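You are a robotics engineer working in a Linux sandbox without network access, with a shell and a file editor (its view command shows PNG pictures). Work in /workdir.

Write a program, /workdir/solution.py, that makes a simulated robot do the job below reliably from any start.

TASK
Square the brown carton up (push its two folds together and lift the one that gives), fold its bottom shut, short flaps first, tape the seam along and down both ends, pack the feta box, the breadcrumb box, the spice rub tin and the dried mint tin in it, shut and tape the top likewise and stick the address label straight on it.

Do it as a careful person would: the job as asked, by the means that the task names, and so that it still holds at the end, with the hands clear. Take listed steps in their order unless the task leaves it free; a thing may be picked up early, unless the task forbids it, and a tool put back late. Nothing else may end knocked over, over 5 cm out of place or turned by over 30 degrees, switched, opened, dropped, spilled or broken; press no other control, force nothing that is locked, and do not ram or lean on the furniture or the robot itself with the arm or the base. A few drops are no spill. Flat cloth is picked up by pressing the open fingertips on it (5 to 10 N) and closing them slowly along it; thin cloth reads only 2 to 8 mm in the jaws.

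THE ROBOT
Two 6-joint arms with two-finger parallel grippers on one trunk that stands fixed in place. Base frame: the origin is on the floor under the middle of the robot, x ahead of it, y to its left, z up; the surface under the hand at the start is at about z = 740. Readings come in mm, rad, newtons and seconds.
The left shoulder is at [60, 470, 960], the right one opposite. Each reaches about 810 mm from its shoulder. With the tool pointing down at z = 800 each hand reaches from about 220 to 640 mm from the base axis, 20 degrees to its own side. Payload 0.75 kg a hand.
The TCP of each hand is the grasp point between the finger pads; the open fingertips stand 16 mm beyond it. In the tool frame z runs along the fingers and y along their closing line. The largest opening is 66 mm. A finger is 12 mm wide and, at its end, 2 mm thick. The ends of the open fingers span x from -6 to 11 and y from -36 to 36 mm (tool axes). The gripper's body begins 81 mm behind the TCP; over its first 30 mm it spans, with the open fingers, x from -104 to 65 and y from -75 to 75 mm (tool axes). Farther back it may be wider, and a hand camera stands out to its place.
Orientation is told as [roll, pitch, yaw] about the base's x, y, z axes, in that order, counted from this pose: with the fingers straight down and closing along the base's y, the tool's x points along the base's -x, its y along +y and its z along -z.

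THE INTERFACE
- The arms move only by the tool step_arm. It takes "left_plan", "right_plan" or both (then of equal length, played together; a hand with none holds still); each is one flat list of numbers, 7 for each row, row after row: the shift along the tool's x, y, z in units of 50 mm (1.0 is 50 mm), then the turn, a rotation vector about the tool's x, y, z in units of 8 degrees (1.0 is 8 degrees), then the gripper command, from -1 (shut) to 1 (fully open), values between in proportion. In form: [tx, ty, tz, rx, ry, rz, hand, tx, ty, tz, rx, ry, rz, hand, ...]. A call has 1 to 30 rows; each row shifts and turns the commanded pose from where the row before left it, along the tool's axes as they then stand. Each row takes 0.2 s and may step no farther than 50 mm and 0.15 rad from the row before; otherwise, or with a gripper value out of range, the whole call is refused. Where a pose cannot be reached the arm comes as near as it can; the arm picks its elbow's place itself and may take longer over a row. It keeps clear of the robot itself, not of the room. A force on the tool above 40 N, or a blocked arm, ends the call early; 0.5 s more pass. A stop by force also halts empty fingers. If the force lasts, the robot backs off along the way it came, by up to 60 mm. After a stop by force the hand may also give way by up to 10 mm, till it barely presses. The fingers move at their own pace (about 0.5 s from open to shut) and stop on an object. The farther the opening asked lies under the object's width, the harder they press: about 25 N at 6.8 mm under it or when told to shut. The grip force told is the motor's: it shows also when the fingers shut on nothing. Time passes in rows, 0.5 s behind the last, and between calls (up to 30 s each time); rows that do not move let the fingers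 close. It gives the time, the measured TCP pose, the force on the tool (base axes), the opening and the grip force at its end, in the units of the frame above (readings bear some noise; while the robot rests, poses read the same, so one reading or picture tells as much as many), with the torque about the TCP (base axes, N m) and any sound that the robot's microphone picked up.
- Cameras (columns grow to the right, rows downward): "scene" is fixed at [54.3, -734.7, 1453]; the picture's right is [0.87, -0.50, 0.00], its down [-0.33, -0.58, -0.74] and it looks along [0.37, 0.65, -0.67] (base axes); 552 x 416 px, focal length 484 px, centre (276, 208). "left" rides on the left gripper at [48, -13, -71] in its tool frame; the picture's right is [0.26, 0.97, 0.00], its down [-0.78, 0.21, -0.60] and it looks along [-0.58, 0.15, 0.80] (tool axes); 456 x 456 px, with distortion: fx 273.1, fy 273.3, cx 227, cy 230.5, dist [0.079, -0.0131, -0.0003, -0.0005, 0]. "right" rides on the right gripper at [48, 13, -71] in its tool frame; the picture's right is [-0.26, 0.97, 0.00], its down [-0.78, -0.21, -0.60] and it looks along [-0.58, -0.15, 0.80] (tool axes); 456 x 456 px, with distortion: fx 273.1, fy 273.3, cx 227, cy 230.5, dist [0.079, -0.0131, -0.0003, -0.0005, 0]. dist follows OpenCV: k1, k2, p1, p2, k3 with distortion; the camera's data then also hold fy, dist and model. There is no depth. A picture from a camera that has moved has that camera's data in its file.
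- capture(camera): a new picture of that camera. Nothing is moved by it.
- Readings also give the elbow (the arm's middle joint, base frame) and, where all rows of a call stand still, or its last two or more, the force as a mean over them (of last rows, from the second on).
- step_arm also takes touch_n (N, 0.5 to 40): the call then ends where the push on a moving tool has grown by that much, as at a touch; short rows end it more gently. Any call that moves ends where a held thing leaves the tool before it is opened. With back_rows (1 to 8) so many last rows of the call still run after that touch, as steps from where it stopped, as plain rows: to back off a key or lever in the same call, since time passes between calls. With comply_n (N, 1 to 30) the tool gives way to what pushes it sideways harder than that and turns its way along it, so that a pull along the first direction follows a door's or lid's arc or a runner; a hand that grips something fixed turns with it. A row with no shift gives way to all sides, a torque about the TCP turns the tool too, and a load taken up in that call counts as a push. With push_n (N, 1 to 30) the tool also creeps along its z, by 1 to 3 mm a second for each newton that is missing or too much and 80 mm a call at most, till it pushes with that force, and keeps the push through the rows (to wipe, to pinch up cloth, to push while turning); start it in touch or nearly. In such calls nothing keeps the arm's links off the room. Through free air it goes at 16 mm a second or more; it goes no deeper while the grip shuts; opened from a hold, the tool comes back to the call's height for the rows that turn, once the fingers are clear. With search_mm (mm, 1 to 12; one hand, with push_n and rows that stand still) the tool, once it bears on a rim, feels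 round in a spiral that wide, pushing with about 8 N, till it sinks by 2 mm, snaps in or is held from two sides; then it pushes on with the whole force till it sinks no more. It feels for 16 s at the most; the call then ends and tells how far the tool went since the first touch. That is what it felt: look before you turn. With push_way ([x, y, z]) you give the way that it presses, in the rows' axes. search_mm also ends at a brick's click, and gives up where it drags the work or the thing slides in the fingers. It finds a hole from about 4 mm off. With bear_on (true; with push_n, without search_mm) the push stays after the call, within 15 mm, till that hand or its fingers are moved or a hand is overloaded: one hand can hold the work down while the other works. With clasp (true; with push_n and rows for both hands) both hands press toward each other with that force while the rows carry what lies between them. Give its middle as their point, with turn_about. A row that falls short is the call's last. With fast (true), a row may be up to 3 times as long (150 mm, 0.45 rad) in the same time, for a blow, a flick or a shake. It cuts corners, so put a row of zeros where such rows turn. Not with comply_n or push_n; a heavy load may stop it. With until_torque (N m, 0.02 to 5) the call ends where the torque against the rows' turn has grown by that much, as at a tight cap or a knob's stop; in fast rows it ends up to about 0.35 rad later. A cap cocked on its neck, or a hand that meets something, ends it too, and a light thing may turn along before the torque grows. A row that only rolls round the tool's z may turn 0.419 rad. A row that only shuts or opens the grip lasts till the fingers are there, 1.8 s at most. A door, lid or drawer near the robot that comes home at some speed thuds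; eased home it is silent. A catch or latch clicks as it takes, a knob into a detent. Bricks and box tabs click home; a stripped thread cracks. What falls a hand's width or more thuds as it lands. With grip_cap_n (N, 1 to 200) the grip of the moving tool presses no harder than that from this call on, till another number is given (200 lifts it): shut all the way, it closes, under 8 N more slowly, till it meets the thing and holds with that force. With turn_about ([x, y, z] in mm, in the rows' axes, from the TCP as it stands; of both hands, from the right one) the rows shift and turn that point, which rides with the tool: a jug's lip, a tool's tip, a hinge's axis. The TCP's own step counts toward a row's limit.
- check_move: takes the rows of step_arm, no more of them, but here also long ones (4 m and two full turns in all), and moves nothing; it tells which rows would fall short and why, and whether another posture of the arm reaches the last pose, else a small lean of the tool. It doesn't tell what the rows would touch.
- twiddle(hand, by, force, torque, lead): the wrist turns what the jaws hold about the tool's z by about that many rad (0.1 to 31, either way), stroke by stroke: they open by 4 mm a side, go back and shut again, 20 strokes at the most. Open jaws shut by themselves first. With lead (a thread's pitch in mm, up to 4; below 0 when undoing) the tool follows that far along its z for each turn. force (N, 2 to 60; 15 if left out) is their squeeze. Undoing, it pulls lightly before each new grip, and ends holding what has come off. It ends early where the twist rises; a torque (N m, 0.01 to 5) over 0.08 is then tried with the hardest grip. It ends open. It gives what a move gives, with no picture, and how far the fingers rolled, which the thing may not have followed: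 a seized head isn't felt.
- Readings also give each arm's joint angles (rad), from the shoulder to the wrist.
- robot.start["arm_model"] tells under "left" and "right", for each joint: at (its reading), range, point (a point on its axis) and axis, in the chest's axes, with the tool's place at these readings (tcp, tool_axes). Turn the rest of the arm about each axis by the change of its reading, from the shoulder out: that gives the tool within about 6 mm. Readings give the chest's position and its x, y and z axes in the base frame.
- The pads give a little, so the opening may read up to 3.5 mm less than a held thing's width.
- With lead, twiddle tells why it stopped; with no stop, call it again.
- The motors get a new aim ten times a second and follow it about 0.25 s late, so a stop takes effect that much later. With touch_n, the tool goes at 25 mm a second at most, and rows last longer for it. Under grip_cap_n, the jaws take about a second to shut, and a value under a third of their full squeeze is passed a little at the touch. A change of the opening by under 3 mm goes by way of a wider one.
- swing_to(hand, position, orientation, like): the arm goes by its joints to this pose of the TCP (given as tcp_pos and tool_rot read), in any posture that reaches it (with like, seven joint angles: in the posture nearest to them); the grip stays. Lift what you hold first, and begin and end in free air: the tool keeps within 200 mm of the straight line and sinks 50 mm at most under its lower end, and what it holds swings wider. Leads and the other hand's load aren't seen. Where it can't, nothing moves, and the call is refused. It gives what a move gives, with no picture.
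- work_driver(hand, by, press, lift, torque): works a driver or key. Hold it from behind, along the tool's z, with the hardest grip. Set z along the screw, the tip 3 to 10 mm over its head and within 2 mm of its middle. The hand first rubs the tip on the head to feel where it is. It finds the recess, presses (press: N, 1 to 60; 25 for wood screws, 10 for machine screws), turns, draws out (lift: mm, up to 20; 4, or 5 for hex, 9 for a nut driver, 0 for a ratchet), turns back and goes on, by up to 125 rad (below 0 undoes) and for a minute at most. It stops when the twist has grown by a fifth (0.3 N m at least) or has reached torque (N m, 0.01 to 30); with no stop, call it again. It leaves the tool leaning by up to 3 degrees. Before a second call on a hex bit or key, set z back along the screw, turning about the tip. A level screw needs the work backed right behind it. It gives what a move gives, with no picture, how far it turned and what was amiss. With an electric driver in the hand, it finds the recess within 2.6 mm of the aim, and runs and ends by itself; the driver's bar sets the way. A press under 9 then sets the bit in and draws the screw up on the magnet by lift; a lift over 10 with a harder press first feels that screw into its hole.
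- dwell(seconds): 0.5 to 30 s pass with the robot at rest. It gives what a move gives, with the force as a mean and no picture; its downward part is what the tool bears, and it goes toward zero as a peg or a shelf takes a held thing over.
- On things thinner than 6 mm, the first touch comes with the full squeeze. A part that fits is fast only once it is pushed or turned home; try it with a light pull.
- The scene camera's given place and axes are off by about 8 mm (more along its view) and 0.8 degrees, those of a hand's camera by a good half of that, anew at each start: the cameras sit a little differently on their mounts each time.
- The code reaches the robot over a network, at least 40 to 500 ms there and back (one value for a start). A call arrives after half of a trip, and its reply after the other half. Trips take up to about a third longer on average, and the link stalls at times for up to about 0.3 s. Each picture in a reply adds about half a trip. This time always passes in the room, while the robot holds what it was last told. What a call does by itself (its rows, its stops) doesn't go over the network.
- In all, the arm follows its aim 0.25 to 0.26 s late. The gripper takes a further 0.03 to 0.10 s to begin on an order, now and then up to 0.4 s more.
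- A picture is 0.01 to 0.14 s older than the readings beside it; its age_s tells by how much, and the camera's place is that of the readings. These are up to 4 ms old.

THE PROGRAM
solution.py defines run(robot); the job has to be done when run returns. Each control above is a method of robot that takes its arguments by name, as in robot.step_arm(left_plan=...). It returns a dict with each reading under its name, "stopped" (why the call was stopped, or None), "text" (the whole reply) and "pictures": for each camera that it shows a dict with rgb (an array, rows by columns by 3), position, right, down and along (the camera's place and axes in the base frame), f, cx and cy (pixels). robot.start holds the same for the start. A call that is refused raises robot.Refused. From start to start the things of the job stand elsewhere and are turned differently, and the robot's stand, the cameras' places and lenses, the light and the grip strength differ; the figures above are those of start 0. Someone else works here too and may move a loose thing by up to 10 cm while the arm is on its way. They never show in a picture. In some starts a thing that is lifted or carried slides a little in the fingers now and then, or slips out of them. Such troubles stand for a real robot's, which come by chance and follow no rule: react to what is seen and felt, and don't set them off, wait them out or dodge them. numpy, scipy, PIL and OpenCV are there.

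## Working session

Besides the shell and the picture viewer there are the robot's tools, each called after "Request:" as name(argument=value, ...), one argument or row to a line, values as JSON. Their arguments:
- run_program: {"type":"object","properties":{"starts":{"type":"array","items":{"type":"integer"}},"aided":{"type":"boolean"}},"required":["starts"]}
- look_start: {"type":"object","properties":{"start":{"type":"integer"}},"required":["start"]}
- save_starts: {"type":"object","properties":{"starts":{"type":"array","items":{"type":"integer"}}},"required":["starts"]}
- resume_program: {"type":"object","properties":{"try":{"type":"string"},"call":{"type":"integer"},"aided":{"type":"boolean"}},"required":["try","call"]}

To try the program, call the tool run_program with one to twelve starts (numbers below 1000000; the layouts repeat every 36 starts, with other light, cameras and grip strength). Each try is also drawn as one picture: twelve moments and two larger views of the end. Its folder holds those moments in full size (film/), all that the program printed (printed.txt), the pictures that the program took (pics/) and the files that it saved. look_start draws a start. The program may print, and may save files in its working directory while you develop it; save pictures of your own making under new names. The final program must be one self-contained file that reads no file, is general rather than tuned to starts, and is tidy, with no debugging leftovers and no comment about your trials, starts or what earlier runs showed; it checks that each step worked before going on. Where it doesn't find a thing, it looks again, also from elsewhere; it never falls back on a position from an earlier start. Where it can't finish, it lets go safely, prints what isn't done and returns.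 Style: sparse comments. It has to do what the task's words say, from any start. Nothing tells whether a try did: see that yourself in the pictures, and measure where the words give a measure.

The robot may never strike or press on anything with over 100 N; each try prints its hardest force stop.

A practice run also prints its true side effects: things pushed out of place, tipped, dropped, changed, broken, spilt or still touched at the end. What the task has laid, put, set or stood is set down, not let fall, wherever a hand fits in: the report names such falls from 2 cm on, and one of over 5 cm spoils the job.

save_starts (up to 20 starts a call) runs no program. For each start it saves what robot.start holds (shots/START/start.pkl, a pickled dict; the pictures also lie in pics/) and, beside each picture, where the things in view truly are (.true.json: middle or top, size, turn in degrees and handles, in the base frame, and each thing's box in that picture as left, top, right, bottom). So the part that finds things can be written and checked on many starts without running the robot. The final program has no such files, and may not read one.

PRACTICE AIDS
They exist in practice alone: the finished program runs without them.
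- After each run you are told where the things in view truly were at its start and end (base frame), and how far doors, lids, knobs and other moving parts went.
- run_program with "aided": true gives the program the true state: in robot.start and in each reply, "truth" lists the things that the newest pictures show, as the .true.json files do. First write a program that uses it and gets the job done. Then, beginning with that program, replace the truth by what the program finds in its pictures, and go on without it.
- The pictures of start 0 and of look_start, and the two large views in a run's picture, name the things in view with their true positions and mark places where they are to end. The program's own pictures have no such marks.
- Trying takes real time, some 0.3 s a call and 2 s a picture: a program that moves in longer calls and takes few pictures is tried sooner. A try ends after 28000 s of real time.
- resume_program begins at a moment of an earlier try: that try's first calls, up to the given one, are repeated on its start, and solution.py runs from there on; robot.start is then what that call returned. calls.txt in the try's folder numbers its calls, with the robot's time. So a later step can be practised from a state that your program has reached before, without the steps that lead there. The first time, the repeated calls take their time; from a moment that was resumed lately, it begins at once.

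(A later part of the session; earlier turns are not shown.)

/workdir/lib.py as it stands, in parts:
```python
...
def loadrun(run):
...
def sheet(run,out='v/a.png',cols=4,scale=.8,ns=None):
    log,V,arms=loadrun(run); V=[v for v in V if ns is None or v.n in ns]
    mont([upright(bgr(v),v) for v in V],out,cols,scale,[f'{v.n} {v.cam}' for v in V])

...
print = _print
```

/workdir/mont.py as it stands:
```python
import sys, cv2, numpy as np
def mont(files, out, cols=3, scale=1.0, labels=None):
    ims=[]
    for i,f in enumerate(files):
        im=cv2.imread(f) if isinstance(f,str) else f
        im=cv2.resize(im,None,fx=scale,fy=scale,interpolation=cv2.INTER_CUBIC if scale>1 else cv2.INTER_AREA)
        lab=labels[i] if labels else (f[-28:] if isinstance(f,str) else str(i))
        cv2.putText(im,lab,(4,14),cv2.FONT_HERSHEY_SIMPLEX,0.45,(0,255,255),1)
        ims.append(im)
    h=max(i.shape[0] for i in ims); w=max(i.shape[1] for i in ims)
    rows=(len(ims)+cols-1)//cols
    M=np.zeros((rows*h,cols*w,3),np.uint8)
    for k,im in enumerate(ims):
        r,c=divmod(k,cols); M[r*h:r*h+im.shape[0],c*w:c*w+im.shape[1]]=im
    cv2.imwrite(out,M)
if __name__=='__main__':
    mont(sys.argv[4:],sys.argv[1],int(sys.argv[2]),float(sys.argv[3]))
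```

Request:
run_program(
  starts=[138,142,147,161,167,168,171,172,175,176],
  aided=true,
)

```text
start 138: the program ran to its end; ended at 1241 s after 593 calls; force stops 0; side effects: none; picture: runs/070_start138/film.png
truly, at the start (base frame, mm): brown carton middle [454.0, -149.0, 742.0], turned -106.0 degrees; feta box middle [483.0, 80.0, 766.0], turned -174.0 degrees; brown carton inside top [411.0, -137.0, 823.0], turned -106.0 degrees; breadcrumb box middle [473.0, 176.0, 768.0], turned -174.0 degrees; spice rub tin middle [374.0, 69.0, 767.0], turned 96.0 degrees; dried mint tin middle [364.0, 164.0, 769.0], turned 96.0 degrees; address label middle [617.0, 82.0, 815.0], turned -106.0 degrees; goods board middle [430.0, 123.0, 744.0], turned 96.0 degrees; brown carton left bottom flap middle [379.0, -92.0, 748.0], turned to 0.0 degrees (shut 90.0, open 0.0); brown carton front bottom flap middle [366.0, -124.0, 742.0], turned to 0.0 degrees (shut 90.0, open 0.0); brown carton back bottom flap middle [323.0, -278.0, 751.0], turned to 0.0 degrees (shut 90.0, open 0.0); brown carton left wall middle [463.0, -115.0, 748.0], turned to 2.0 degrees (shut 90.0, open 0.0); brown carton right bottom flap middle [317.0, -313.0, 745.0], turned to -0.0 degrees (shut 90.0, open 0.0); brown carton back wall middle [410.0, -303.0, 751.0], turned to 178.0 degrees (shut 90.0, open 0.0); brown carton right wall middle [401.0, -337.0, 745.0], turned to 2.0 degrees (shut 90.0, open 0.0); brown carton left top flap middle [548.0, -139.0, 748.0], turned to 0.0 degrees (shut 90.0, open 0.0)
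truly, at the end (base frame, mm): brown carton middle [464.0, -178.0, 792.0], turned -51.0 degrees; address label middle [374.0, -255.0, 845.0], turned -141.0 degrees; brown carton back top flap middle [371.0, -259.0, 843.0], turned to 90.3 degrees (shut 90.0, open 0.0); brown carton right top flap middle [449.0, -291.0, 839.0], turned to 90.0 degrees (shut 90.0, open 0.0); brown carton back wall middle [339.0, -284.0, 792.0], turned to 91.3 degrees (shut 90.0, open 0.0); brown carton front top flap middle [432.0, -204.0, 843.0], turned to 90.2 degrees (shut 90.0, open 0.0); brown carton right wall middle [475.0, -322.0, 792.0], turned to 88.7 degrees (shut 90.0, open 0.0); brown carton left top flap middle [354.0, -172.0, 839.0], turned to 90.0 degrees (shut 90.0, open 0.0); red tape gun middle [486.0, -500.0, 769.0], turned -1.0 degrees; brown carton left wall middle [327.0, -141.0, 792.0], turned to 88.7 degrees (shut 90.0, open 0.0); goods board middle [430.0, 123.0, 744.0], turned 96.0 degrees
truly, parts that move: brown carton left bottom flap turns from 90 (shut) to 0 (open) degrees: 0 at the start, 0 to 143.9 on the way, 89.8 at the end; brown carton front bottom flap turns from 90 (shut) to 0 (open) degrees: 0 at the start, -0.1 to 90.3 on the way, 90 at the end; brown carton back bottom flap turns from 90 (shut) to 0 (open) degrees: 0 at the start, 0 to 90.3 on the way, 90 at the end; brown carton left wall turns from 90 (shut) to 0 (open) degrees: 2 at the start, 2 to 135 on the way, 88.7 at the end; brown carton right bottom flap turns from 90 (shut) to 0 (open) degrees: -0 at the start, -0 to 143.9 on the way, 89.8 at the end; brown carton back wall turns from 90 (shut) to 0 (open) degrees: 178 at the start, 45 to 178 on the way, 91.3 at the end; brown carton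 right wall turns from 90 (shut) to 0 (open) degrees: 2 at the start, 2 to 135 on the way, 88.7 at the end; brown carton left top flap turns from 90 (shut) to 0 (open) degrees: 0 at the start, 0 to 143.7 on the way, 90 at the end
Trouble: the feta box did not show from close by
Trouble: the breadcrumb box did not show from close by
D9@590/1234s

start 142: the program ran to its end; ended at 640 s after 317 calls; force stops 0; side effects: kit feta was dropped, not set down; feta box was let fall 7 cm into its place; picture: runs/070_start142/film.png
truly, at the start (base frame, mm): brown carton middle [409.0, -137.0, 742.0], turned -103.0 degrees; feta box middle [322.0, 155.0, 766.0], turned 6.0 degrees; brown carton inside top [366.0, -127.0, 823.0], turned -103.0 degrees; breadcrumb box middle [332.0, 59.0, 768.0], turned 6.0 degrees; spice rub tin middle [431.0, 166.0, 767.0], turned -84.0 degrees; dried mint tin middle [441.0, 70.0, 769.0], turned -84.0 degrees; address label middle [573.0, 34.0, 815.0], turned -85.0 degrees; goods board middle [375.0, 112.0, 744.0], turned -84.0 degrees; brown carton left bottom flap middle [332.0, -83.0, 748.0], turned to 0.0 degrees (shut 90.0, open 0.0); brown carton front bottom flap middle [320.0, -116.0, 742.0], turned to 0.0 degrees (shut 90.0, open 0.0); brown carton left wall middle [417.0, -103.0, 748.0], turned to 2.0 degrees (shut 90.0, open 0.0); brown carton back bottom flap middle [284.0, -272.0, 751.0], turned to 0.0 degrees (shut 90.0, open 0.0); brown carton back wall middle [373.0, -293.0, 751.0], turned to 178.0 degrees (shut 90.0, open 0.0); label feeder middle [599.0, 36.0, 777.0], turned -85.0 degrees; brown carton left top flap middle [502.0, -123.0, 748.0], turned to 0.0 degrees (shut 90.0, open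 0.0); brown carton front top flap middle [498.0, -158.0, 742.0], turned to 0.0 degrees (shut 90.0, open 0.0)
truly, at the end (base frame, mm): brown carton middle [451.0, -169.0, 792.0], turned -54.0 degrees; feta box middle [269.0, -26.0, 782.0], turned -5.0 degrees; brown carton inside top [385.0, -217.0, 748.0], turned -54.0 degrees; breadcrumb box middle [332.0, 59.0, 768.0], turned 6.0 degrees; spice rub tin middle [432.0, 166.0, 767.0], turned -84.0 degrees; dried mint tin middle [441.0, 70.0, 769.0], turned -84.0 degrees; address label middle [573.0, 34.0, 815.0], turned -85.0 degrees; brown carton right top flap middle [455.0, -312.0, 880.0], turned to 0.0 degrees (shut 90.0, open 0.0); brown carton back top flap middle [295.0, -286.0, 869.0], turned to -49.8 degrees (shut 90.0, open 0.0); brown carton right wall middle [455.0, -313.0, 792.0], turned to 89.0 degrees (shut 90.0, open 0.0); brown carton back wall middle [320.0, -268.0, 792.0], turned to 91.0 degrees (shut 90.0, open 0.0); brown carton left top flap middle [316.0, -124.0, 880.0], turned to -0.0 degrees (shut 90.0, open 0.0); brown carton front top flap middle [478.0, -149.0, 865.0], turned to -56.9 degrees (shut 90.0, open 0.0); brown carton right bottom flap middle [430.0, -280.0, 746.0], turned to 89.9 degrees (shut 90.0, open 0.0); brown carton back bottom flap middle [353.0, -244.0, 742.0], turned to 90.1 degrees (shut 90.0, open 0.0); brown carton left wall middle [316.0, -124.0, 792.0], turned to 89.0 degrees (shut 90.0, open 0.0)
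truly, parts that move: brown carton left bottom flap turns from 90 (shut) to 0 (open) degrees: 0 at the start, 0 to 143.5 on the way, 89.9 at the end; brown carton front bottom flap turns from 90 (shut) to 0 (open) degrees: 0 at the start, -0.1 to 90.3 on the way, 90.2 at the end; brown carton left wall turns from 90 (shut) to 0 (open) degrees: 2 at the start, 2 to 135 on the way, 89 at the end; brown carton back bottom flap turns from 90 (shut) to 0 (open) degrees: 0 at the start, 0 to 90.3 on the way, 90.1 at the end; brown carton back wall turns from 90 (shut) to 0 (open) degrees: 178 at the start, 45 to 178 on the way, 91 at the end; brown carton left top flap turns from 90 (shut) to 0 (open) degrees: 0 at the start, 0 to 0 on the way, -0 at the end; brown carton front top flap turns from 90 (shut) to 0 (open) degrees: 0 at the start, -98.4 to 1.6 on the way, -56.9 at the end; brown carton back top flap turns from 90 (shut) to 0 (open) degrees: 0 at the start, -86.7 to 1.4 on the way, -49.8 at the end
257 STOP ['pick_up']
Trouble: stopped in row 4 (left hand): the held thing left the tool; the commanded pose is now the measured one
295 STOP ['set_down']
Trouble: stopped in row 8 (right hand): the held thing left the tool; the commanded pose is now the measured one
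314 FAILED the feta box is not in sight ['fill', 'pack_all', 'pack', 'inspect']

start 147: the program ran to its end; ended at 1112 s after 565 calls; force stops 0; side effects: none; picture: runs/070_start147/film.png
truly, at the start (base frame, mm): feta box middle [428.0, 229.0, 766.0], turned -94.0 degrees; brown carton inside top [415.0, -140.0, 823.0], turned -125.0 degrees; breadcrumb box middle [332.0, 236.0, 768.0], turned -94.0 degrees; spice rub tin middle [420.0, 120.0, 767.0], turned 176.0 degrees; dried mint tin middle [324.0, 127.0, 769.0], turned 176.0 degrees; address label middle [591.0, 68.0, 815.0], turned -95.0 degrees; goods board middle [376.0, 185.0, 744.0], turned 176.0 degrees; brown carton back bottom flap middle [285.0, -245.0, 751.0], turned to 0.0 degrees (shut 90.0, open 0.0); brown carton front bottom flap middle [377.0, -114.0, 742.0], turned to 0.0 degrees (shut 90.0, open 0.0); brown carton left bottom flap middle [400.0, -87.0, 748.0], turned to 0.0 degrees (shut 90.0, open 0.0); brown carton back wall middle [361.0, -297.0, 751.0], turned to 178.0 degrees (shut 90.0, open 0.0); brown carton left wall middle [472.0, -137.0, 748.0], turned to 2.0 degrees (shut 90.0, open 0.0); brown carton back top flap middle [436.0, -349.0, 751.0], turned to 0.0 degrees (shut 90.0, open 0.0); label feeder middle [617.0, 65.0, 777.0], turned -95.0 degrees; brown carton front top flap middle [527.0, -218.0, 742.0], turned to 0.0 degrees (shut 90.0, open 0.0); brown carton left top flap middle [544.0, -187.0, 748.0], turned to 0.0 degrees (shut 90.0, open 0.0)
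truly, at the end (base frame, mm): brown carton middle [471.0, -177.0, 792.0], turned -51.0 degrees; address label middle [380.0, -253.0, 845.0], turned -141.0 degrees; brown carton back top flap middle [377.0, -257.0, 843.0], turned to 90.3 degrees (shut 90.0, open 0.0); brown carton right top flap middle [455.0, -289.0, 839.0], turned to 90.0 degrees (shut 90.0, open 0.0); brown carton front top flap middle [439.0, -203.0, 843.0], turned to 90.2 degrees (shut 90.0, open 0.0); brown carton back wall middle [345.0, -282.0, 792.0], turned to 90.8 degrees (shut 90.0, open 0.0); brown carton right wall middle [481.0, -321.0, 792.0], turned to 89.1 degrees (shut 90.0, open 0.0); brown carton left top flap middle [360.0, -171.0, 839.0], turned to 90.0 degrees (shut 90.0, open 0.0); red tape gun middle [437.0, -552.0, 769.0], turned 1.0 degrees; brown carton left wall middle [334.0, -139.0, 792.0], turned to 89.1 degrees (shut 90.0, open 0.0); goods board middle [376.0, 185.0, 744.0], turned 176.0 degrees
truly, parts that move: brown carton back bottom flap turns from 90 (shut) to 0 (open) degrees: 0 at the start, 0 to 90.3 on the way, 90 at the end; brown carton front bottom flap turns from 90 (shut) to 0 (open) degrees: 0 at the start, 0 to 90.3 on the way, 90 at the end; brown carton left bottom flap turns from 90 (shut) to 0 (open) degrees: 0 at the start, 0 to 143 on the way, 89.8 at the end; brown carton back wall turns from 90 (shut) to 0 (open) degrees: 178 at the start, 45 to 178 on the way, 90.8 at the end; brown carton left wall turns from 90 (shut) to 0 (open) degrees: 2 at the start, 2 to 135 on the way, 89.1 at the end; brown carton back top flap turns from 90 (shut) to 0 (open) degrees: 0 at the start, -88.8 to 90.3 on the way, 90.3 at the end; brown carton front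 top flap turns from 90 (shut) to 0 (open) degrees: 0 at the start, -96.1 to 90.3 on the way, 90.2 at the end; brown carton left top flap turns from 90 (shut) to 0 (open) degrees: 0 at the start, 0 to 143.9 on the way, 90 at the end
278 STOP ['set_down']
Trouble: stopped in row 2 (right hand): the held thing left the tool; the commanded pose is now the measured one
D9@562/1106s

start 161: the program ran to its end; ended at 836 s after 367 calls; force stops 0; side effects: none; picture: runs/070_start161/film.png
truly, at the start (base frame, mm): feta box middle [459.0, 255.0, 766.0], turned -77.0 degrees; brown carton inside top [449.0, -134.0, 823.0], turned -111.0 degrees; breadcrumb box middle [366.0, 235.0, 768.0], turned -77.0 degrees; spice rub tin middle [483.0, 148.0, 767.0], turned -167.0 degrees; dried mint tin middle [390.0, 127.0, 769.0], turned -167.0 degrees; address label middle [642.0, 87.0, 815.0], turned -85.0 degrees; brown carton back bottom flap middle [347.0, -266.0, 751.0], turned to 0.0 degrees (shut 90.0, open 0.0); brown carton front bottom flap middle [405.0, -117.0, 742.0], turned to 0.0 degrees (shut 90.0, open 0.0); goods board middle [423.0, 198.0, 744.0], turned -167.0 degrees; brown carton left bottom flap middle [422.0, -86.0, 748.0], turned to 0.0 degrees (shut 90.0, open 0.0); brown carton back wall middle [432.0, -299.0, 751.0], turned to 178.0 degrees (shut 90.0, open 0.0); brown carton left wall middle [503.0, -118.0, 748.0], turned to 2.0 degrees (shut 90.0, open 0.0); brown carton back top flap middle [517.0, -333.0, 751.0], turned to 0.0 degrees (shut 90.0, open 0.0); brown carton front top flap middle [575.0, -184.0, 742.0], turned to 0.0 degrees (shut 90.0, open 0.0); brown carton left top flap middle [585.0, -150.0,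 748.0], turned to 0.0 degrees (shut 90.0, open 0.0); label feeder middle [668.0, 89.0, 777.0], turned -85.0 degrees
truly, at the end (base frame, mm): brown carton middle [451.0, -167.0, 792.0], turned -53.0 degrees; feta box middle [361.0, -236.0, 762.0], turned 37.0 degrees; brown carton inside top [386.0, -215.0, 748.0], turned -53.0 degrees; breadcrumb box middle [366.0, 235.0, 768.0], turned -77.0 degrees; spice rub tin middle [483.0, 148.0, 767.0], turned -167.0 degrees; dried mint tin middle [389.0, 127.0, 769.0], turned -167.0 degrees; address label middle [642.0, 87.0, 815.0], turned -85.0 degrees; brown carton right top flap middle [456.0, -310.0, 880.0], turned to 1.4 degrees (shut 90.0, open 0.0); brown carton back top flap middle [297.0, -287.0, 868.0], turned to -52.5 degrees (shut 90.0, open 0.0); brown carton right wall middle [457.0, -311.0, 792.0], turned to 88.7 degrees (shut 90.0, open 0.0); brown carton back wall middle [322.0, -267.0, 792.0], turned to 91.3 degrees (shut 90.0, open 0.0); brown carton left top flap middle [317.0, -124.0, 880.0], turned to 1.3 degrees (shut 90.0, open 0.0); brown carton front top flap middle [479.0, -146.0, 864.0], turned to -58.6 degrees (shut 90.0, open 0.0); brown carton right bottom flap middle [432.0, -278.0, 745.0], turned to 89.8 degrees (shut 90.0, open 0.0); brown carton back bottom flap middle [355.0, -243.0, 742.0], turned to 90.0 degrees (shut 90.0, open 0.0); goods board middle [423.0, 198.0, 744.0], turned -167.0 degrees
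truly, parts that move: brown carton back bottom flap turns from 90 (shut) to 0 (open) degrees: 0 at the start, 0 to 90.4 on the way, 90 at the end; brown carton front bottom flap turns from 90 (shut) to 0 (open) degrees: 0 at the start, 0 to 90.3 on the way, 90.1 at the end; brown carton left bottom flap turns from 90 (shut) to 0 (open) degrees: 0 at the start, 0 to 144.4 on the way, 89.8 at the end; brown carton back wall turns from 90 (shut) to 0 (open) degrees: 178 at the start, 45 to 178 on the way, 91.3 at the end; brown carton left wall turns from 90 (shut) to 0 (open) degrees: 2 at the start, 2 to 135 on the way, 88.7 at the end; brown carton back top flap turns from 90 (shut) to 0 (open) degrees: 0 at the start, -90.6 to 2.9 on the way, -52.5 at the end; brown carton front top flap turns from 90 (shut) to 0 (open) degrees: 0 at the start, -100.5 to 0.9 on the way, -58.6 at the end; brown carton left top flap turns from 90 (shut) to 0 (open) degrees: 0 at the start, 0 to 8 on the way, 1.3 at the end
Trouble: the feta box is not in sight
364 FAILED the feta box is not in sight ['fill', 'pack_all', 'pack', 'inspect']

start 167: the program ran to its end; ended at 1138 s after 602 calls; force stops 0; side effects: none; picture: runs/070_start167/film.png
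truly, at the start (base frame, mm): brown carton middle [467.0, -199.0, 742.0], turned -77.0 degrees; feta box middle [401.0, 250.0, 766.0], turned -75.0 degrees; brown carton inside top [423.0, -208.0, 823.0], turned -77.0 degrees; breadcrumb box middle [308.0, 225.0, 768.0], turned -75.0 degrees; spice rub tin middle [430.0, 144.0, 767.0], turned -165.0 degrees; dried mint tin middle [337.0, 118.0, 769.0], turned -165.0 degrees; address label middle [589.0, 68.0, 815.0], turned -59.0 degrees; brown carton left bottom flap middle [374.0, -184.0, 748.0], turned to 0.0 degrees (shut 90.0, open 0.0); brown carton front bottom flap middle [378.0, -219.0, 742.0], turned to 0.0 degrees (shut 90.0, open 0.0); brown carton left wall middle [459.0, -164.0, 748.0], turned to 2.0 degrees (shut 90.0, open 0.0); brown carton left top flap middle [545.0, -145.0, 748.0], turned to 0.0 degrees (shut 90.0, open 0.0); brown carton front top flap middle [556.0, -178.0, 742.0], turned to 0.0 degrees (shut 90.0, open 0.0); brown carton back bottom flap middle [413.0, -375.0, 751.0], turned to 0.0 degrees (shut 90.0, open 0.0); brown carton back wall middle [502.0, -354.0, 751.0], turned to 178.0 degrees (shut 90.0, open 0.0); brown carton back top flap middle [591.0, -334.0, 751.0], turned to 0.0 degrees (shut 90.0, open 0.0); goods board middle [367.0, 191.0, 744.0], turned -165.0 degrees
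truly, at the end (base frame, mm): brown carton middle [466.0, -189.0, 792.0], turned -55.0 degrees; address label middle [429.0, -221.0, 845.0], turned -146.0 degrees; brown carton back top flap middle [368.0, -263.0, 843.0], turned to 90.0 degrees (shut 90.0, open 0.0); brown carton right top flap middle [444.0, -300.0, 839.0], turned to 90.0 degrees (shut 90.0, open 0.0); brown carton front top flap middle [433.0, -213.0, 843.0], turned to 90.3 degrees (shut 90.0, open 0.0); brown carton back wall middle [335.0, -286.0, 792.0], turned to 91.2 degrees (shut 90.0, open 0.0); brown carton right wall middle [468.0, -333.0, 792.0], turned to 88.8 degrees (shut 90.0, open 0.0); brown carton left top flap middle [357.0, -175.0, 839.0], turned to 90.0 degrees (shut 90.0, open 0.0); red tape gun middle [479.0, -564.0, 769.0], turned 13.0 degrees; brown carton left wall middle [333.0, -143.0, 792.0], turned to 88.8 degrees (shut 90.0, open 0.0); goods board middle [367.0, 191.0, 744.0], turned -165.0 degrees
truly, parts that move: brown carton left bottom flap turns from 90 (shut) to 0 (open) degrees: 0 at the start, 0 to 144.7 on the way, 89.8 at the end; brown carton front bottom flap turns from 90 (shut) to 0 (open) degrees: 0 at the start, 0 to 90.3 on the way, 90 at the end; brown carton left wall turns from 90 (shut) to 0 (open) degrees: 2 at the start, 2 to 135 on the way, 88.8 at the end; brown carton left top flap turns from 90 (shut) to 0 (open) degrees: 0 at the start, 0 to 144.2 on the way, 90 at the end; brown carton front top flap turns from 90 (shut) to 0 (open) degrees: 0 at the start, -97.5 to 90.4 on the way, 90.3 at the end; brown carton back bottom flap turns from 90 (shut) to 0 (open) degrees: 0 at the start, 0 to 90.4 on the way, 90 at the end; brown carton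 back wall turns from 90 (shut) to 0 (open) degrees: 178 at the start, 45 to 178 on the way, 91.2 at the end; brown carton back top flap turns from 90 (shut) to 0 (open) degrees: 0 at the start, -90.6 to 90.3 on the way, 90 at the end
Trouble: the feta box did not show from close by
D9@599/1132s

start 168: the program ran to its end; ended at 1185 s after 590 calls; force stops 0; side effects: none; picture: runs/070_start168/film.png
truly, at the start (base frame, mm): brown carton middle [408.0, -134.0, 742.0], turned -70.0 degrees; feta box middle [336.0, 210.0, 766.0], turned -10.0 degrees; brown carton inside top [366.0, -150.0, 823.0], turned -70.0 degrees; breadcrumb box middle [319.0, 115.0, 768.0], turned -10.0 degrees; spice rub tin middle [444.0, 191.0, 767.0], turned -100.0 degrees; dried mint tin middle [427.0, 96.0, 769.0], turned -100.0 degrees; address label middle [593.0, 121.0, 815.0], turned -75.0 degrees; brown carton left bottom flap middle [314.0, -131.0, 748.0], turned to 0.0 degrees (shut 90.0, open 0.0); brown carton front bottom flap middle [322.0, -166.0, 742.0], turned to 0.0 degrees (shut 90.0, open 0.0); goods board middle [375.0, 154.0, 744.0], turned -100.0 degrees; brown carton left wall middle [396.0, -101.0, 748.0], turned to 2.0 degrees (shut 90.0, open 0.0); brown carton left top flap middle [478.0, -72.0, 748.0], turned to 0.0 degrees (shut 90.0, open 0.0); brown carton back bottom flap middle [377.0, -316.0, 751.0], turned to 0.0 degrees (shut 90.0, open 0.0); brown carton front top flap middle [494.0, -103.0, 742.0], turned to 0.0 degrees (shut 90.0, open 0.0); brown carton back wall middle [462.0, -285.0, 751.0], turned to 178.0 degrees (shut 90.0, open 0.0)
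truly, at the end (base frame, mm): brown carton middle [472.0, -172.0, 792.0], turned -50.0 degrees; address label middle [384.0, -249.0, 845.0], turned -139.0 degrees; brown carton back top flap middle [380.0, -254.0, 843.0], turned to 90.3 degrees (shut 90.0, open 0.0); brown carton right top flap middle [459.0, -285.0, 839.0], turned to 90.0 degrees (shut 90.0, open 0.0); brown carton back wall middle [349.0, -280.0, 792.0], turned to 91.5 degrees (shut 90.0, open 0.0); brown carton front top flap middle [441.0, -198.0, 843.0], turned to 90.2 degrees (shut 90.0, open 0.0); brown carton right wall middle [485.0, -316.0, 792.0], turned to 88.5 degrees (shut 90.0, open 0.0); brown carton left top flap middle [362.0, -167.0, 839.0], turned to 90.0 degrees (shut 90.0, open 0.0); red tape gun middle [455.0, -541.0, 769.0], turned -22.0 degrees; brown carton left wall middle [336.0, -136.0, 792.0], turned to 88.5 degrees (shut 90.0, open 0.0); goods board middle [375.0, 154.0, 744.0], turned -100.0 degrees
truly, parts that move: brown carton left bottom flap turns from 90 (shut) to 0 (open) degrees: 0 at the start, 0 to 144 on the way, 89.8 at the end; brown carton front bottom flap turns from 90 (shut) to 0 (open) degrees: 0 at the start, 0 to 90.3 on the way, 90 at the end; brown carton left wall turns from 90 (shut) to 0 (open) degrees: 2 at the start, 2 to 135.1 on the way, 88.5 at the end; brown carton left top flap turns from 90 (shut) to 0 (open) degrees: 0 at the start, 0 to 143.8 on the way, 90 at the end; brown carton back bottom flap turns from 90 (shut) to 0 (open) degrees: 0 at the start, 0 to 90.3 on the way, 90 at the end; brown carton front top flap turns from 90 (shut) to 0 (open) degrees: 0 at the start, -100.9 to 90.3 on the way, 90.2 at the end; brown carton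 back wall turns from 90 (shut) to 0 (open) degrees: 178 at the start, 45 to 178 on the way, 91.5 at the end; brown carton back top flap turns from 90 (shut) to 0 (open) degrees: 0 at the start, -91.3 to 90.3 on the way, 90.3 at the end
306 STOP ['pick_up']
Trouble: stopped in row 4 (right hand): the held thing left the tool; the commanded pose is now the measured one
Trouble: the spice rub tin did not show from close by
D9@587/1178s

start 171: the program ran to its end; ended at 1132 s after 553 calls; force stops 0; side effects: none; picture: runs/070_start171/film.png
truly, at the start (base frame, mm): brown carton middle [444.0, -98.0, 742.0], turned -106.0 degrees; feta box middle [443.0, 182.0, 766.0], turned -175.0 degrees; brown carton inside top [401.0, -86.0, 823.0], turned -106.0 degrees; breadcrumb box middle [435.0, 277.0, 768.0], turned -175.0 degrees; spice rub tin middle [333.0, 172.0, 767.0], turned 95.0 degrees; dried mint tin middle [325.0, 268.0, 769.0], turned 95.0 degrees; address label middle [579.0, 158.0, 815.0], turned -97.0 degrees; goods board middle [391.0, 226.0, 744.0], turned 95.0 degrees; brown carton front bottom flap middle [356.0, -73.0, 742.0], turned to 0.0 degrees (shut 90.0, open 0.0); label feeder middle [604.0, 155.0, 777.0], turned -97.0 degrees; brown carton left bottom flap middle [370.0, -41.0, 748.0], turned to 0.0 degrees (shut 90.0, open 0.0); brown carton back bottom flap middle [313.0, -227.0, 751.0], turned to 0.0 degrees (shut 90.0, open 0.0); brown carton left wall middle [454.0, -64.0, 748.0], turned to 2.0 degrees (shut 90.0, open 0.0); brown carton back wall middle [401.0, -252.0, 751.0], turned to 178.0 degrees (shut 90.0, open 0.0); brown carton left top flap middle [538.0, -88.0, 748.0], turned to 0.0 degrees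 (shut 90.0, open 0.0); brown carton front top flap middle [532.0, -123.0, 742.0], turned to 0.0 degrees (shut 90.0, open 0.0)
truly, at the end (base frame, mm): brown carton middle [448.0, -166.0, 792.0], turned -52.0 degrees; address label middle [354.0, -241.0, 845.0], turned -141.0 degrees; brown carton right top flap middle [431.0, -278.0, 839.0], turned to 90.0 degrees (shut 90.0, open 0.0); brown carton back top flap middle [353.0, -245.0, 843.0], turned to 90.3 degrees (shut 90.0, open 0.0); brown carton front top flap middle [416.0, -191.0, 843.0], turned to 90.2 degrees (shut 90.0, open 0.0); brown carton right wall middle [457.0, -310.0, 792.0], turned to 88.7 degrees (shut 90.0, open 0.0); brown carton back wall middle [322.0, -271.0, 792.0], turned to 91.3 degrees (shut 90.0, open 0.0); brown carton left top flap middle [338.0, -158.0, 839.0], turned to 90.0 degrees (shut 90.0, open 0.0); red tape gun middle [462.0, -493.0, 769.0], turned 15.0 degrees; goods board middle [391.0, 226.0, 744.0], turned 95.0 degrees; brown carton left wall middle [312.0, -127.0, 792.0], turned to 88.7 degrees (shut 90.0, open 0.0)
truly, parts that move: brown carton front bottom flap turns from 90 (shut) to 0 (open) degrees: 0 at the start, 0 to 90.3 on the way, 90 at the end; brown carton left bottom flap turns from 90 (shut) to 0 (open) degrees: 0 at the start, 0 to 144.9 on the way, 89.8 at the end; brown carton back bottom flap turns from 90 (shut) to 0 (open) degrees: 0 at the start, 0 to 90.3 on the way, 90 at the end; brown carton left wall turns from 90 (shut) to 0 (open) degrees: 2 at the start, 2 to 135 on the way, 88.7 at the end; brown carton back wall turns from 90 (shut) to 0 (open) degrees: 178 at the start, 45 to 178 on the way, 91.3 at the end; brown carton left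 top flap turns from 90 (shut) to 0 (open) degrees: 0 at the start, 0 to 144 on the way, 90 at the end; brown carton front top flap turns from 90 (shut) to 0 (open) degrees: 0 at the start, -91.6 to 90.3 on the way, 90.2 at the end; brown carton back top flap turns from 90 (shut) to 0 (open) degrees: 0 at the start, -87.1 to 90.3 on the way, 90.3 at the end
267 STOP ['set_down']
Trouble: stopped in row 3 (right hand): the held thing left the tool; the commanded pose is now the measured one
D9@550/1124s

start 172: the program ran to its end; ended at 1067 s after 543 calls; force stops 0; side effects: none; picture: runs/070_start172/film.png
truly, at the start (base frame, mm): brown carton middle [459.0, -131.0, 742.0], turned -76.0 degrees; feta box middle [396.0, 186.0, 766.0], turned -95.0 degrees; brown carton inside top [415.0, -142.0, 823.0], turned -76.0 degrees; breadcrumb box middle [300.0, 194.0, 768.0], turned -95.0 degrees; spice rub tin middle [386.0, 76.0, 767.0], turned 175.0 degrees; dried mint tin middle [291.0, 84.0, 769.0], turned 175.0 degrees; address label middle [575.0, 147.0, 815.0], turned -103.0 degrees; brown carton left bottom flap middle [365.0, -118.0, 748.0], turned to 0.0 degrees (shut 90.0, open 0.0); brown carton front bottom flap middle [370.0, -153.0, 742.0], turned to 0.0 degrees (shut 90.0, open 0.0); brown carton left wall middle [450.0, -97.0, 748.0], turned to 2.0 degrees (shut 90.0, open 0.0); brown carton back bottom flap middle [408.0, -308.0, 751.0], turned to 0.0 degrees (shut 90.0, open 0.0); brown carton back wall middle [497.0, -286.0, 751.0], turned to 178.0 degrees (shut 90.0, open 0.0); brown carton left top flap middle [535.0, -76.0, 748.0], turned to 0.0 degrees (shut 90.0, open 0.0); brown carton front top flap middle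 [547.0, -109.0, 742.0], turned to 0.0 degrees (shut 90.0, open 0.0); brown carton back top flap middle [585.0, -265.0, 751.0], turned to 0.0 degrees (shut 90.0, open 0.0); goods board middle [344.0, 142.0, 744.0], turned 175.0 degrees
truly, at the end (base frame, mm): brown carton middle [456.0, -177.0, 792.0], turned -53.0 degrees; address label middle [363.0, -252.0, 846.0], turned -143.0 degrees; brown carton right top flap middle [436.0, -288.0, 839.0], turned to 90.0 degrees (shut 90.0, open 0.0); brown carton back top flap middle [359.0, -253.0, 843.0], turned to 90.3 degrees (shut 90.0, open 0.0); brown carton front top flap middle [423.0, -201.0, 843.0], turned to 90.2 degrees (shut 90.0, open 0.0); brown carton back wall middle [327.0, -277.0, 792.0], turned to 91.3 degrees (shut 90.0, open 0.0); brown carton right wall middle [461.0, -321.0, 792.0], turned to 88.7 degrees (shut 90.0, open 0.0); brown carton left top flap middle [346.0, -166.0, 839.0], turned to 90.0 degrees (shut 90.0, open 0.0); red tape gun middle [467.0, -501.0, 769.0], turned -20.0 degrees; brown carton left wall middle [321.0, -134.0, 792.0], turned to 88.7 degrees (shut 90.0, open 0.0); goods board middle [344.0, 142.0, 744.0], turned 175.0 degrees
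truly, parts that move: brown carton left bottom flap turns from 90 (shut) to 0 (open) degrees: 0 at the start, 0 to 143.9 on the way, 89.8 at the end; brown carton front bottom flap turns from 90 (shut) to 0 (open) degrees: 0 at the start, 0 to 90.3 on the way, 90 at the end; brown carton left wall turns from 90 (shut) to 0 (open) degrees: 2 at the start, 2 to 135 on the way, 88.7 at the end; brown carton back bottom flap turns from 90 (shut) to 0 (open) degrees: 0 at the start, 0 to 90.3 on the way, 90 at the end; brown carton back wall turns from 90 (shut) to 0 (open) degrees: 178 at the start, 45 to 178 on the way, 91.3 at the end; brown carton left top flap turns from 90 (shut) to 0 (open) degrees: 0 at the start, 0 to 143.8 on the way, 90 at the end; brown carton front top flap turns from 90 (shut) to 0 (open) degrees: 0 at the start, -94.2 to 90.3 on the way, 90.2 at the end; brown carton back top flap turns from 90 (shut) to 0 (open) degrees: 0 at the start, -88.8 to 90.3 on the way, 90.3 at the end
D9@540/1061s

start 175: the program ran to its end; ended at 1328 s after 597 calls; force stops 0; side effects: none; picture: runs/070_start175/film.png
truly, at the start (base frame, mm): brown carton middle [401.0, -180.0, 742.0], turned -63.0 degrees; feta box middle [428.0, 270.0, 766.0], turned -97.0 degrees; brown carton inside top [361.0, -200.0, 823.0], turned -63.0 degrees; breadcrumb box middle [332.0, 283.0, 768.0], turned -97.0 degrees; spice rub tin middle [414.0, 161.0, 767.0], turned 173.0 degrees; dried mint tin middle [318.0, 173.0, 769.0], turned 173.0 degrees; address label middle [562.0, 28.0, 815.0], turned -87.0 degrees; brown carton left bottom flap middle [307.0, -189.0, 748.0], turned to 0.0 degrees (shut 90.0, open 0.0); brown carton left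 wall middle [384.0, -149.0, 748.0], turned to 2.0 degrees (shut 90.0, open 0.0); goods board middle [374.0, 229.0, 744.0], turned 173.0 degrees; brown carton front bottom flap middle [320.0, -222.0, 742.0], turned to 0.0 degrees (shut 90.0, open 0.0); brown carton left top flap middle [462.0, -109.0, 748.0], turned to 0.0 degrees (shut 90.0, open 0.0); brown carton front top flap middle [482.0, -138.0, 742.0], turned to 0.0 degrees (shut 90.0, open 0.0); brown carton back bottom flap middle [393.0, -364.0, 751.0], turned to 0.0 degrees (shut 90.0, open 0.0); label feeder middle [588.0, 29.0, 777.0], turned -87.0 degrees; brown carton back wall middle [474.0, -322.0, 751.0], turned to 178.0 degrees (shut 90.0, open 0.0)
truly, at the end (base frame, mm): brown carton middle [465.0, -173.0, 792.0], turned -52.0 degrees; address label middle [371.0, -251.0, 845.0], turned -141.0 degrees; brown carton back top flap middle [371.0, -252.0, 843.0], turned to 90.3 degrees (shut 90.0, open 0.0); brown carton right top flap middle [448.0, -286.0, 839.0], turned to 90.0 degrees (shut 90.0, open 0.0); brown carton front top flap middle [433.0, -198.0, 843.0], turned to 90.2 degrees (shut 90.0, open 0.0); brown carton back wall middle [339.0, -277.0, 792.0], turned to 91.6 degrees (shut 90.0, open 0.0); brown carton right wall middle [474.0, -317.0, 792.0], turned to 88.4 degrees (shut 90.0, open 0.0); brown carton left top flap middle [356.0, -165.0, 839.0], turned to 90.0 degrees (shut 90.0, open 0.0); goods board middle [374.0, 229.0, 744.0], turned 173.0 degrees; red tape gun middle [483.0, -553.0, 769.0], turned 17.0 degrees; brown carton left wall middle [330.0, -133.0, 792.0], turned to 88.4 degrees (shut 90.0, open 0.0)
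truly, parts that move: brown carton left bottom flap turns from 90 (shut) to 0 (open) degrees: 0 at the start, 0 to 144.3 on the way, 89.8 at the end; brown carton left wall turns from 90 (shut) to 0 (open) degrees: 2 at the start, 2 to 135 on the way, 88.4 at the end; brown carton front bottom flap turns from 90 (shut) to 0 (open) degrees: 0 at the start, 0 to 90.3 on the way, 90 at the end; brown carton left top flap turns from 90 (shut) to 0 (open) degrees: 0 at the start, 0 to 143.9 on the way, 90 at the end; brown carton front top flap turns from 90 (shut) to 0 (open) degrees: 0 at the start, -91.3 to 90.3 on the way, 90.2 at the end; brown carton back bottom flap turns from 90 (shut) to 0 (open) degrees: 0 at the start, 0 to 90.3 on the way, 90 at the end; brown carton back wall turns from 90 (shut) to 0 (open) degrees: 178 at the start, 45 to 178 on the way, 91.6 at the end; brown carton back top flap turns from 90 (shut) to 0 (open) degrees: 0 at the start, -89.4 to 90.3 on the way, 90.3 at the end
Trouble: the breadcrumb box did not show from close by
D9@594/1319s

start 176: the program ran to its end; ended at 1060 s after 528 calls; force stops 0; side effects: none; picture: runs/070_start176/film.png
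truly, at the start (base frame, mm): feta box middle [308.0, 243.0, 766.0], turned 85.0 degrees; brown carton inside top [418.0, -85.0, 823.0], turned -86.0 degrees; breadcrumb box middle [404.0, 235.0, 768.0], turned 85.0 degrees; spice rub tin middle [318.0, 353.0, 767.0], turned -5.0 degrees; dried mint tin middle [413.0, 344.0, 769.0], turned -5.0 degrees; address label middle [577.0, 163.0, 815.0], turned -70.0 degrees; goods board middle [360.0, 287.0, 744.0], turned -5.0 degrees; label feeder middle [602.0, 172.0, 777.0], turned -70.0 degrees; brown carton left bottom flap middle [373.0, -53.0, 748.0], turned to 0.0 degrees (shut 90.0, open 0.0); brown carton front bottom flap middle [372.0, -89.0, 742.0], turned to 0.0 degrees (shut 90.0, open 0.0); brown carton left wall middle [460.0, -47.0, 748.0], turned to 2.0 degrees (shut 90.0, open 0.0); brown carton back bottom flap middle [384.0, -248.0, 751.0], turned to 0.0 degrees (shut 90.0, open 0.0); orange t-shirt middle [764.0, 489.0, 747.0], its own corners (two of the hem, then the upper outer ends) [[930.0, 720.0, 747.0], [597.0, 720.0, 748.0], [512.0, 374.0, 748.0], [1016.0, 374.0, 748.0]], the middle of its top edge [764.0, 286.0, 745.0], 100% lying open; blue t-shirt middle [764.0, 489.0, 742.0], its own corners (two of the hem, then the upper outer ends) [[931.0, 721.0, 742.0], [597.0, 721.0, 742.0], [511.0, 374.0, 742.0], [1017.0, 374.0, 742.0]], the middle of its top edge [764.0, 286.0, 742.0], 100% lying open; brown carton left top flap middle [547.0, -40.0, 748.0], turned to 0.0 degrees (shut 90.0, open 0.0); brown carton back wall middle [475.0, -241.0, 751.0], turned to 178.0 degrees (shut 90.0, open 0.0)
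truly, at the end (base frame, mm): brown carton middle [446.0, -168.0, 792.0], turned -54.0 degrees; address label middle [351.0, -239.0, 845.0], turned -143.0 degrees; brown carton right top flap middle [426.0, -280.0, 839.0], turned to 90.0 degrees (shut 90.0, open 0.0); brown carton back top flap middle [349.0, -244.0, 843.0], turned to 90.3 degrees (shut 90.0, open 0.0); brown carton front top flap middle [414.0, -192.0, 843.0], turned to 90.2 degrees (shut 90.0, open 0.0); brown carton right wall middle [450.0, -312.0, 792.0], turned to 88.7 degrees (shut 90.0, open 0.0); brown carton back wall middle [316.0, -268.0, 792.0], turned to 91.3 degrees (shut 90.0, open 0.0); brown carton left top flap middle [337.0, -156.0, 839.0], turned to 90.0 degrees (shut 90.0, open 0.0); red tape gun middle [416.0, -490.0, 769.0], turned -18.0 degrees; goods board middle [360.0, 287.0, 744.0], turned -5.0 degrees; brown carton left wall middle [312.0, -124.0, 792.0], turned to 88.7 degrees (shut 90.0, open 0.0)
truly, parts that move: brown carton left bottom flap turns from 90 (shut) to 0 (open) degrees: 0 at the start, 0 to 143.5 on the way, 89.8 at the end; brown carton front bottom flap turns from 90 (shut) to 0 (open) degrees: 0 at the start, 0 to 90.3 on the way, 90 at the end; brown carton left wall turns from 90 (shut) to 0 (open) degrees: 2 at the start, 2 to 135 on the way, 88.7 at the end; brown carton back bottom flap turns from 90 (shut) to 0 (open) degrees: 0 at the start, 0 to 90.3 on the way, 90 at the end; brown carton left top flap turns from 90 (shut) to 0 (open) degrees: 0 at the start, 0 to 143.6 on the way, 90 at the end; brown carton back wall turns from 90 (shut) to 0 (open) degrees: 178 at the start, 45 to 178 on the way, 91.3 at the end; brown carton back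 top flap turns from 90 (shut) to 0 (open) degrees: 0 at the start, -87.4 to 90.3 on the way, 90.3 at the end; brown carton front top flap turns from 90 (shut) to 0 (open) degrees: 0 at the start, -95.2 to 90.3 on the way, 90.2 at the end
D9@525/1053s
```

```bash
cd /workdir; sed -n '/D5@/,$p' runs/070_start161/notes.txt | cut -c1-120| head -50; python3 -c "
from lib import *
log,V,arms=loadrun('070_start161'); ns=[v.n for v in V if v.n>268][:12]; print(ns)
sheet('070_start161',ns=ns,cols=4,scale=.9)"
```

```text
D5@286/692s
289 see feta box 1 0.98 [461. 257. -77.] mv=1 err=2,2,-0.2
294 see feta box 1 0.98 [461. 257. -77.] mv=0 err=2,2,-0.2
308 see feta box 1 0.79 [313.   1.  89.] mv=4 err=1,1,-0.8
313 see feta box 1 0.80 [314.   0.  91.] mv=2 err=2,0,0.8
329 MISS feta box 1 0.31 [ 366. -235.   37.] mv=2 err=5,1,0.3
331 MISS feta box 1 0.45 [ 366. -235.   37.] mv=2 err=5,1,0.3
333 MISS feta box 2 0.50 [ 366. -235.   37.] mv=2 err=5,1,0.3
335 MISS feta box 3 0.22 [ 366. -235.   37.] mv=2 err=5,1,0.3
337 MISS feta box 4 0.28 [ 366. -235.   37.] mv=2 err=5,1,0.3
339 MISS feta box 5 0.33 [ 366. -235.   37.] mv=2 err=5,1,0.3
341 MISS feta box 6 0.29 [ 366. -235.   37.] mv=2 err=5,1,0.3
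343 MISS feta box 7 0.26 [ 366. -235.   37.] mv=2 err=5,1,0.3
345 MISS feta box 8 0.26 [ 366. -235.   37.] mv=2 err=5,1,0.3
347 MISS feta box 9 0.20 [ 366. -235.   37.] mv=2 err=5,1,0.3
Trouble: the feta box is not in sight
347 back_off
364 FAILED the feta box is not in sight ['fill', 'pack_all', 'pack', 'inspect']
364 back_off
[270, 271, 284, 285, 286, 289, 294, 308, 313, 329, 331, 333]
```

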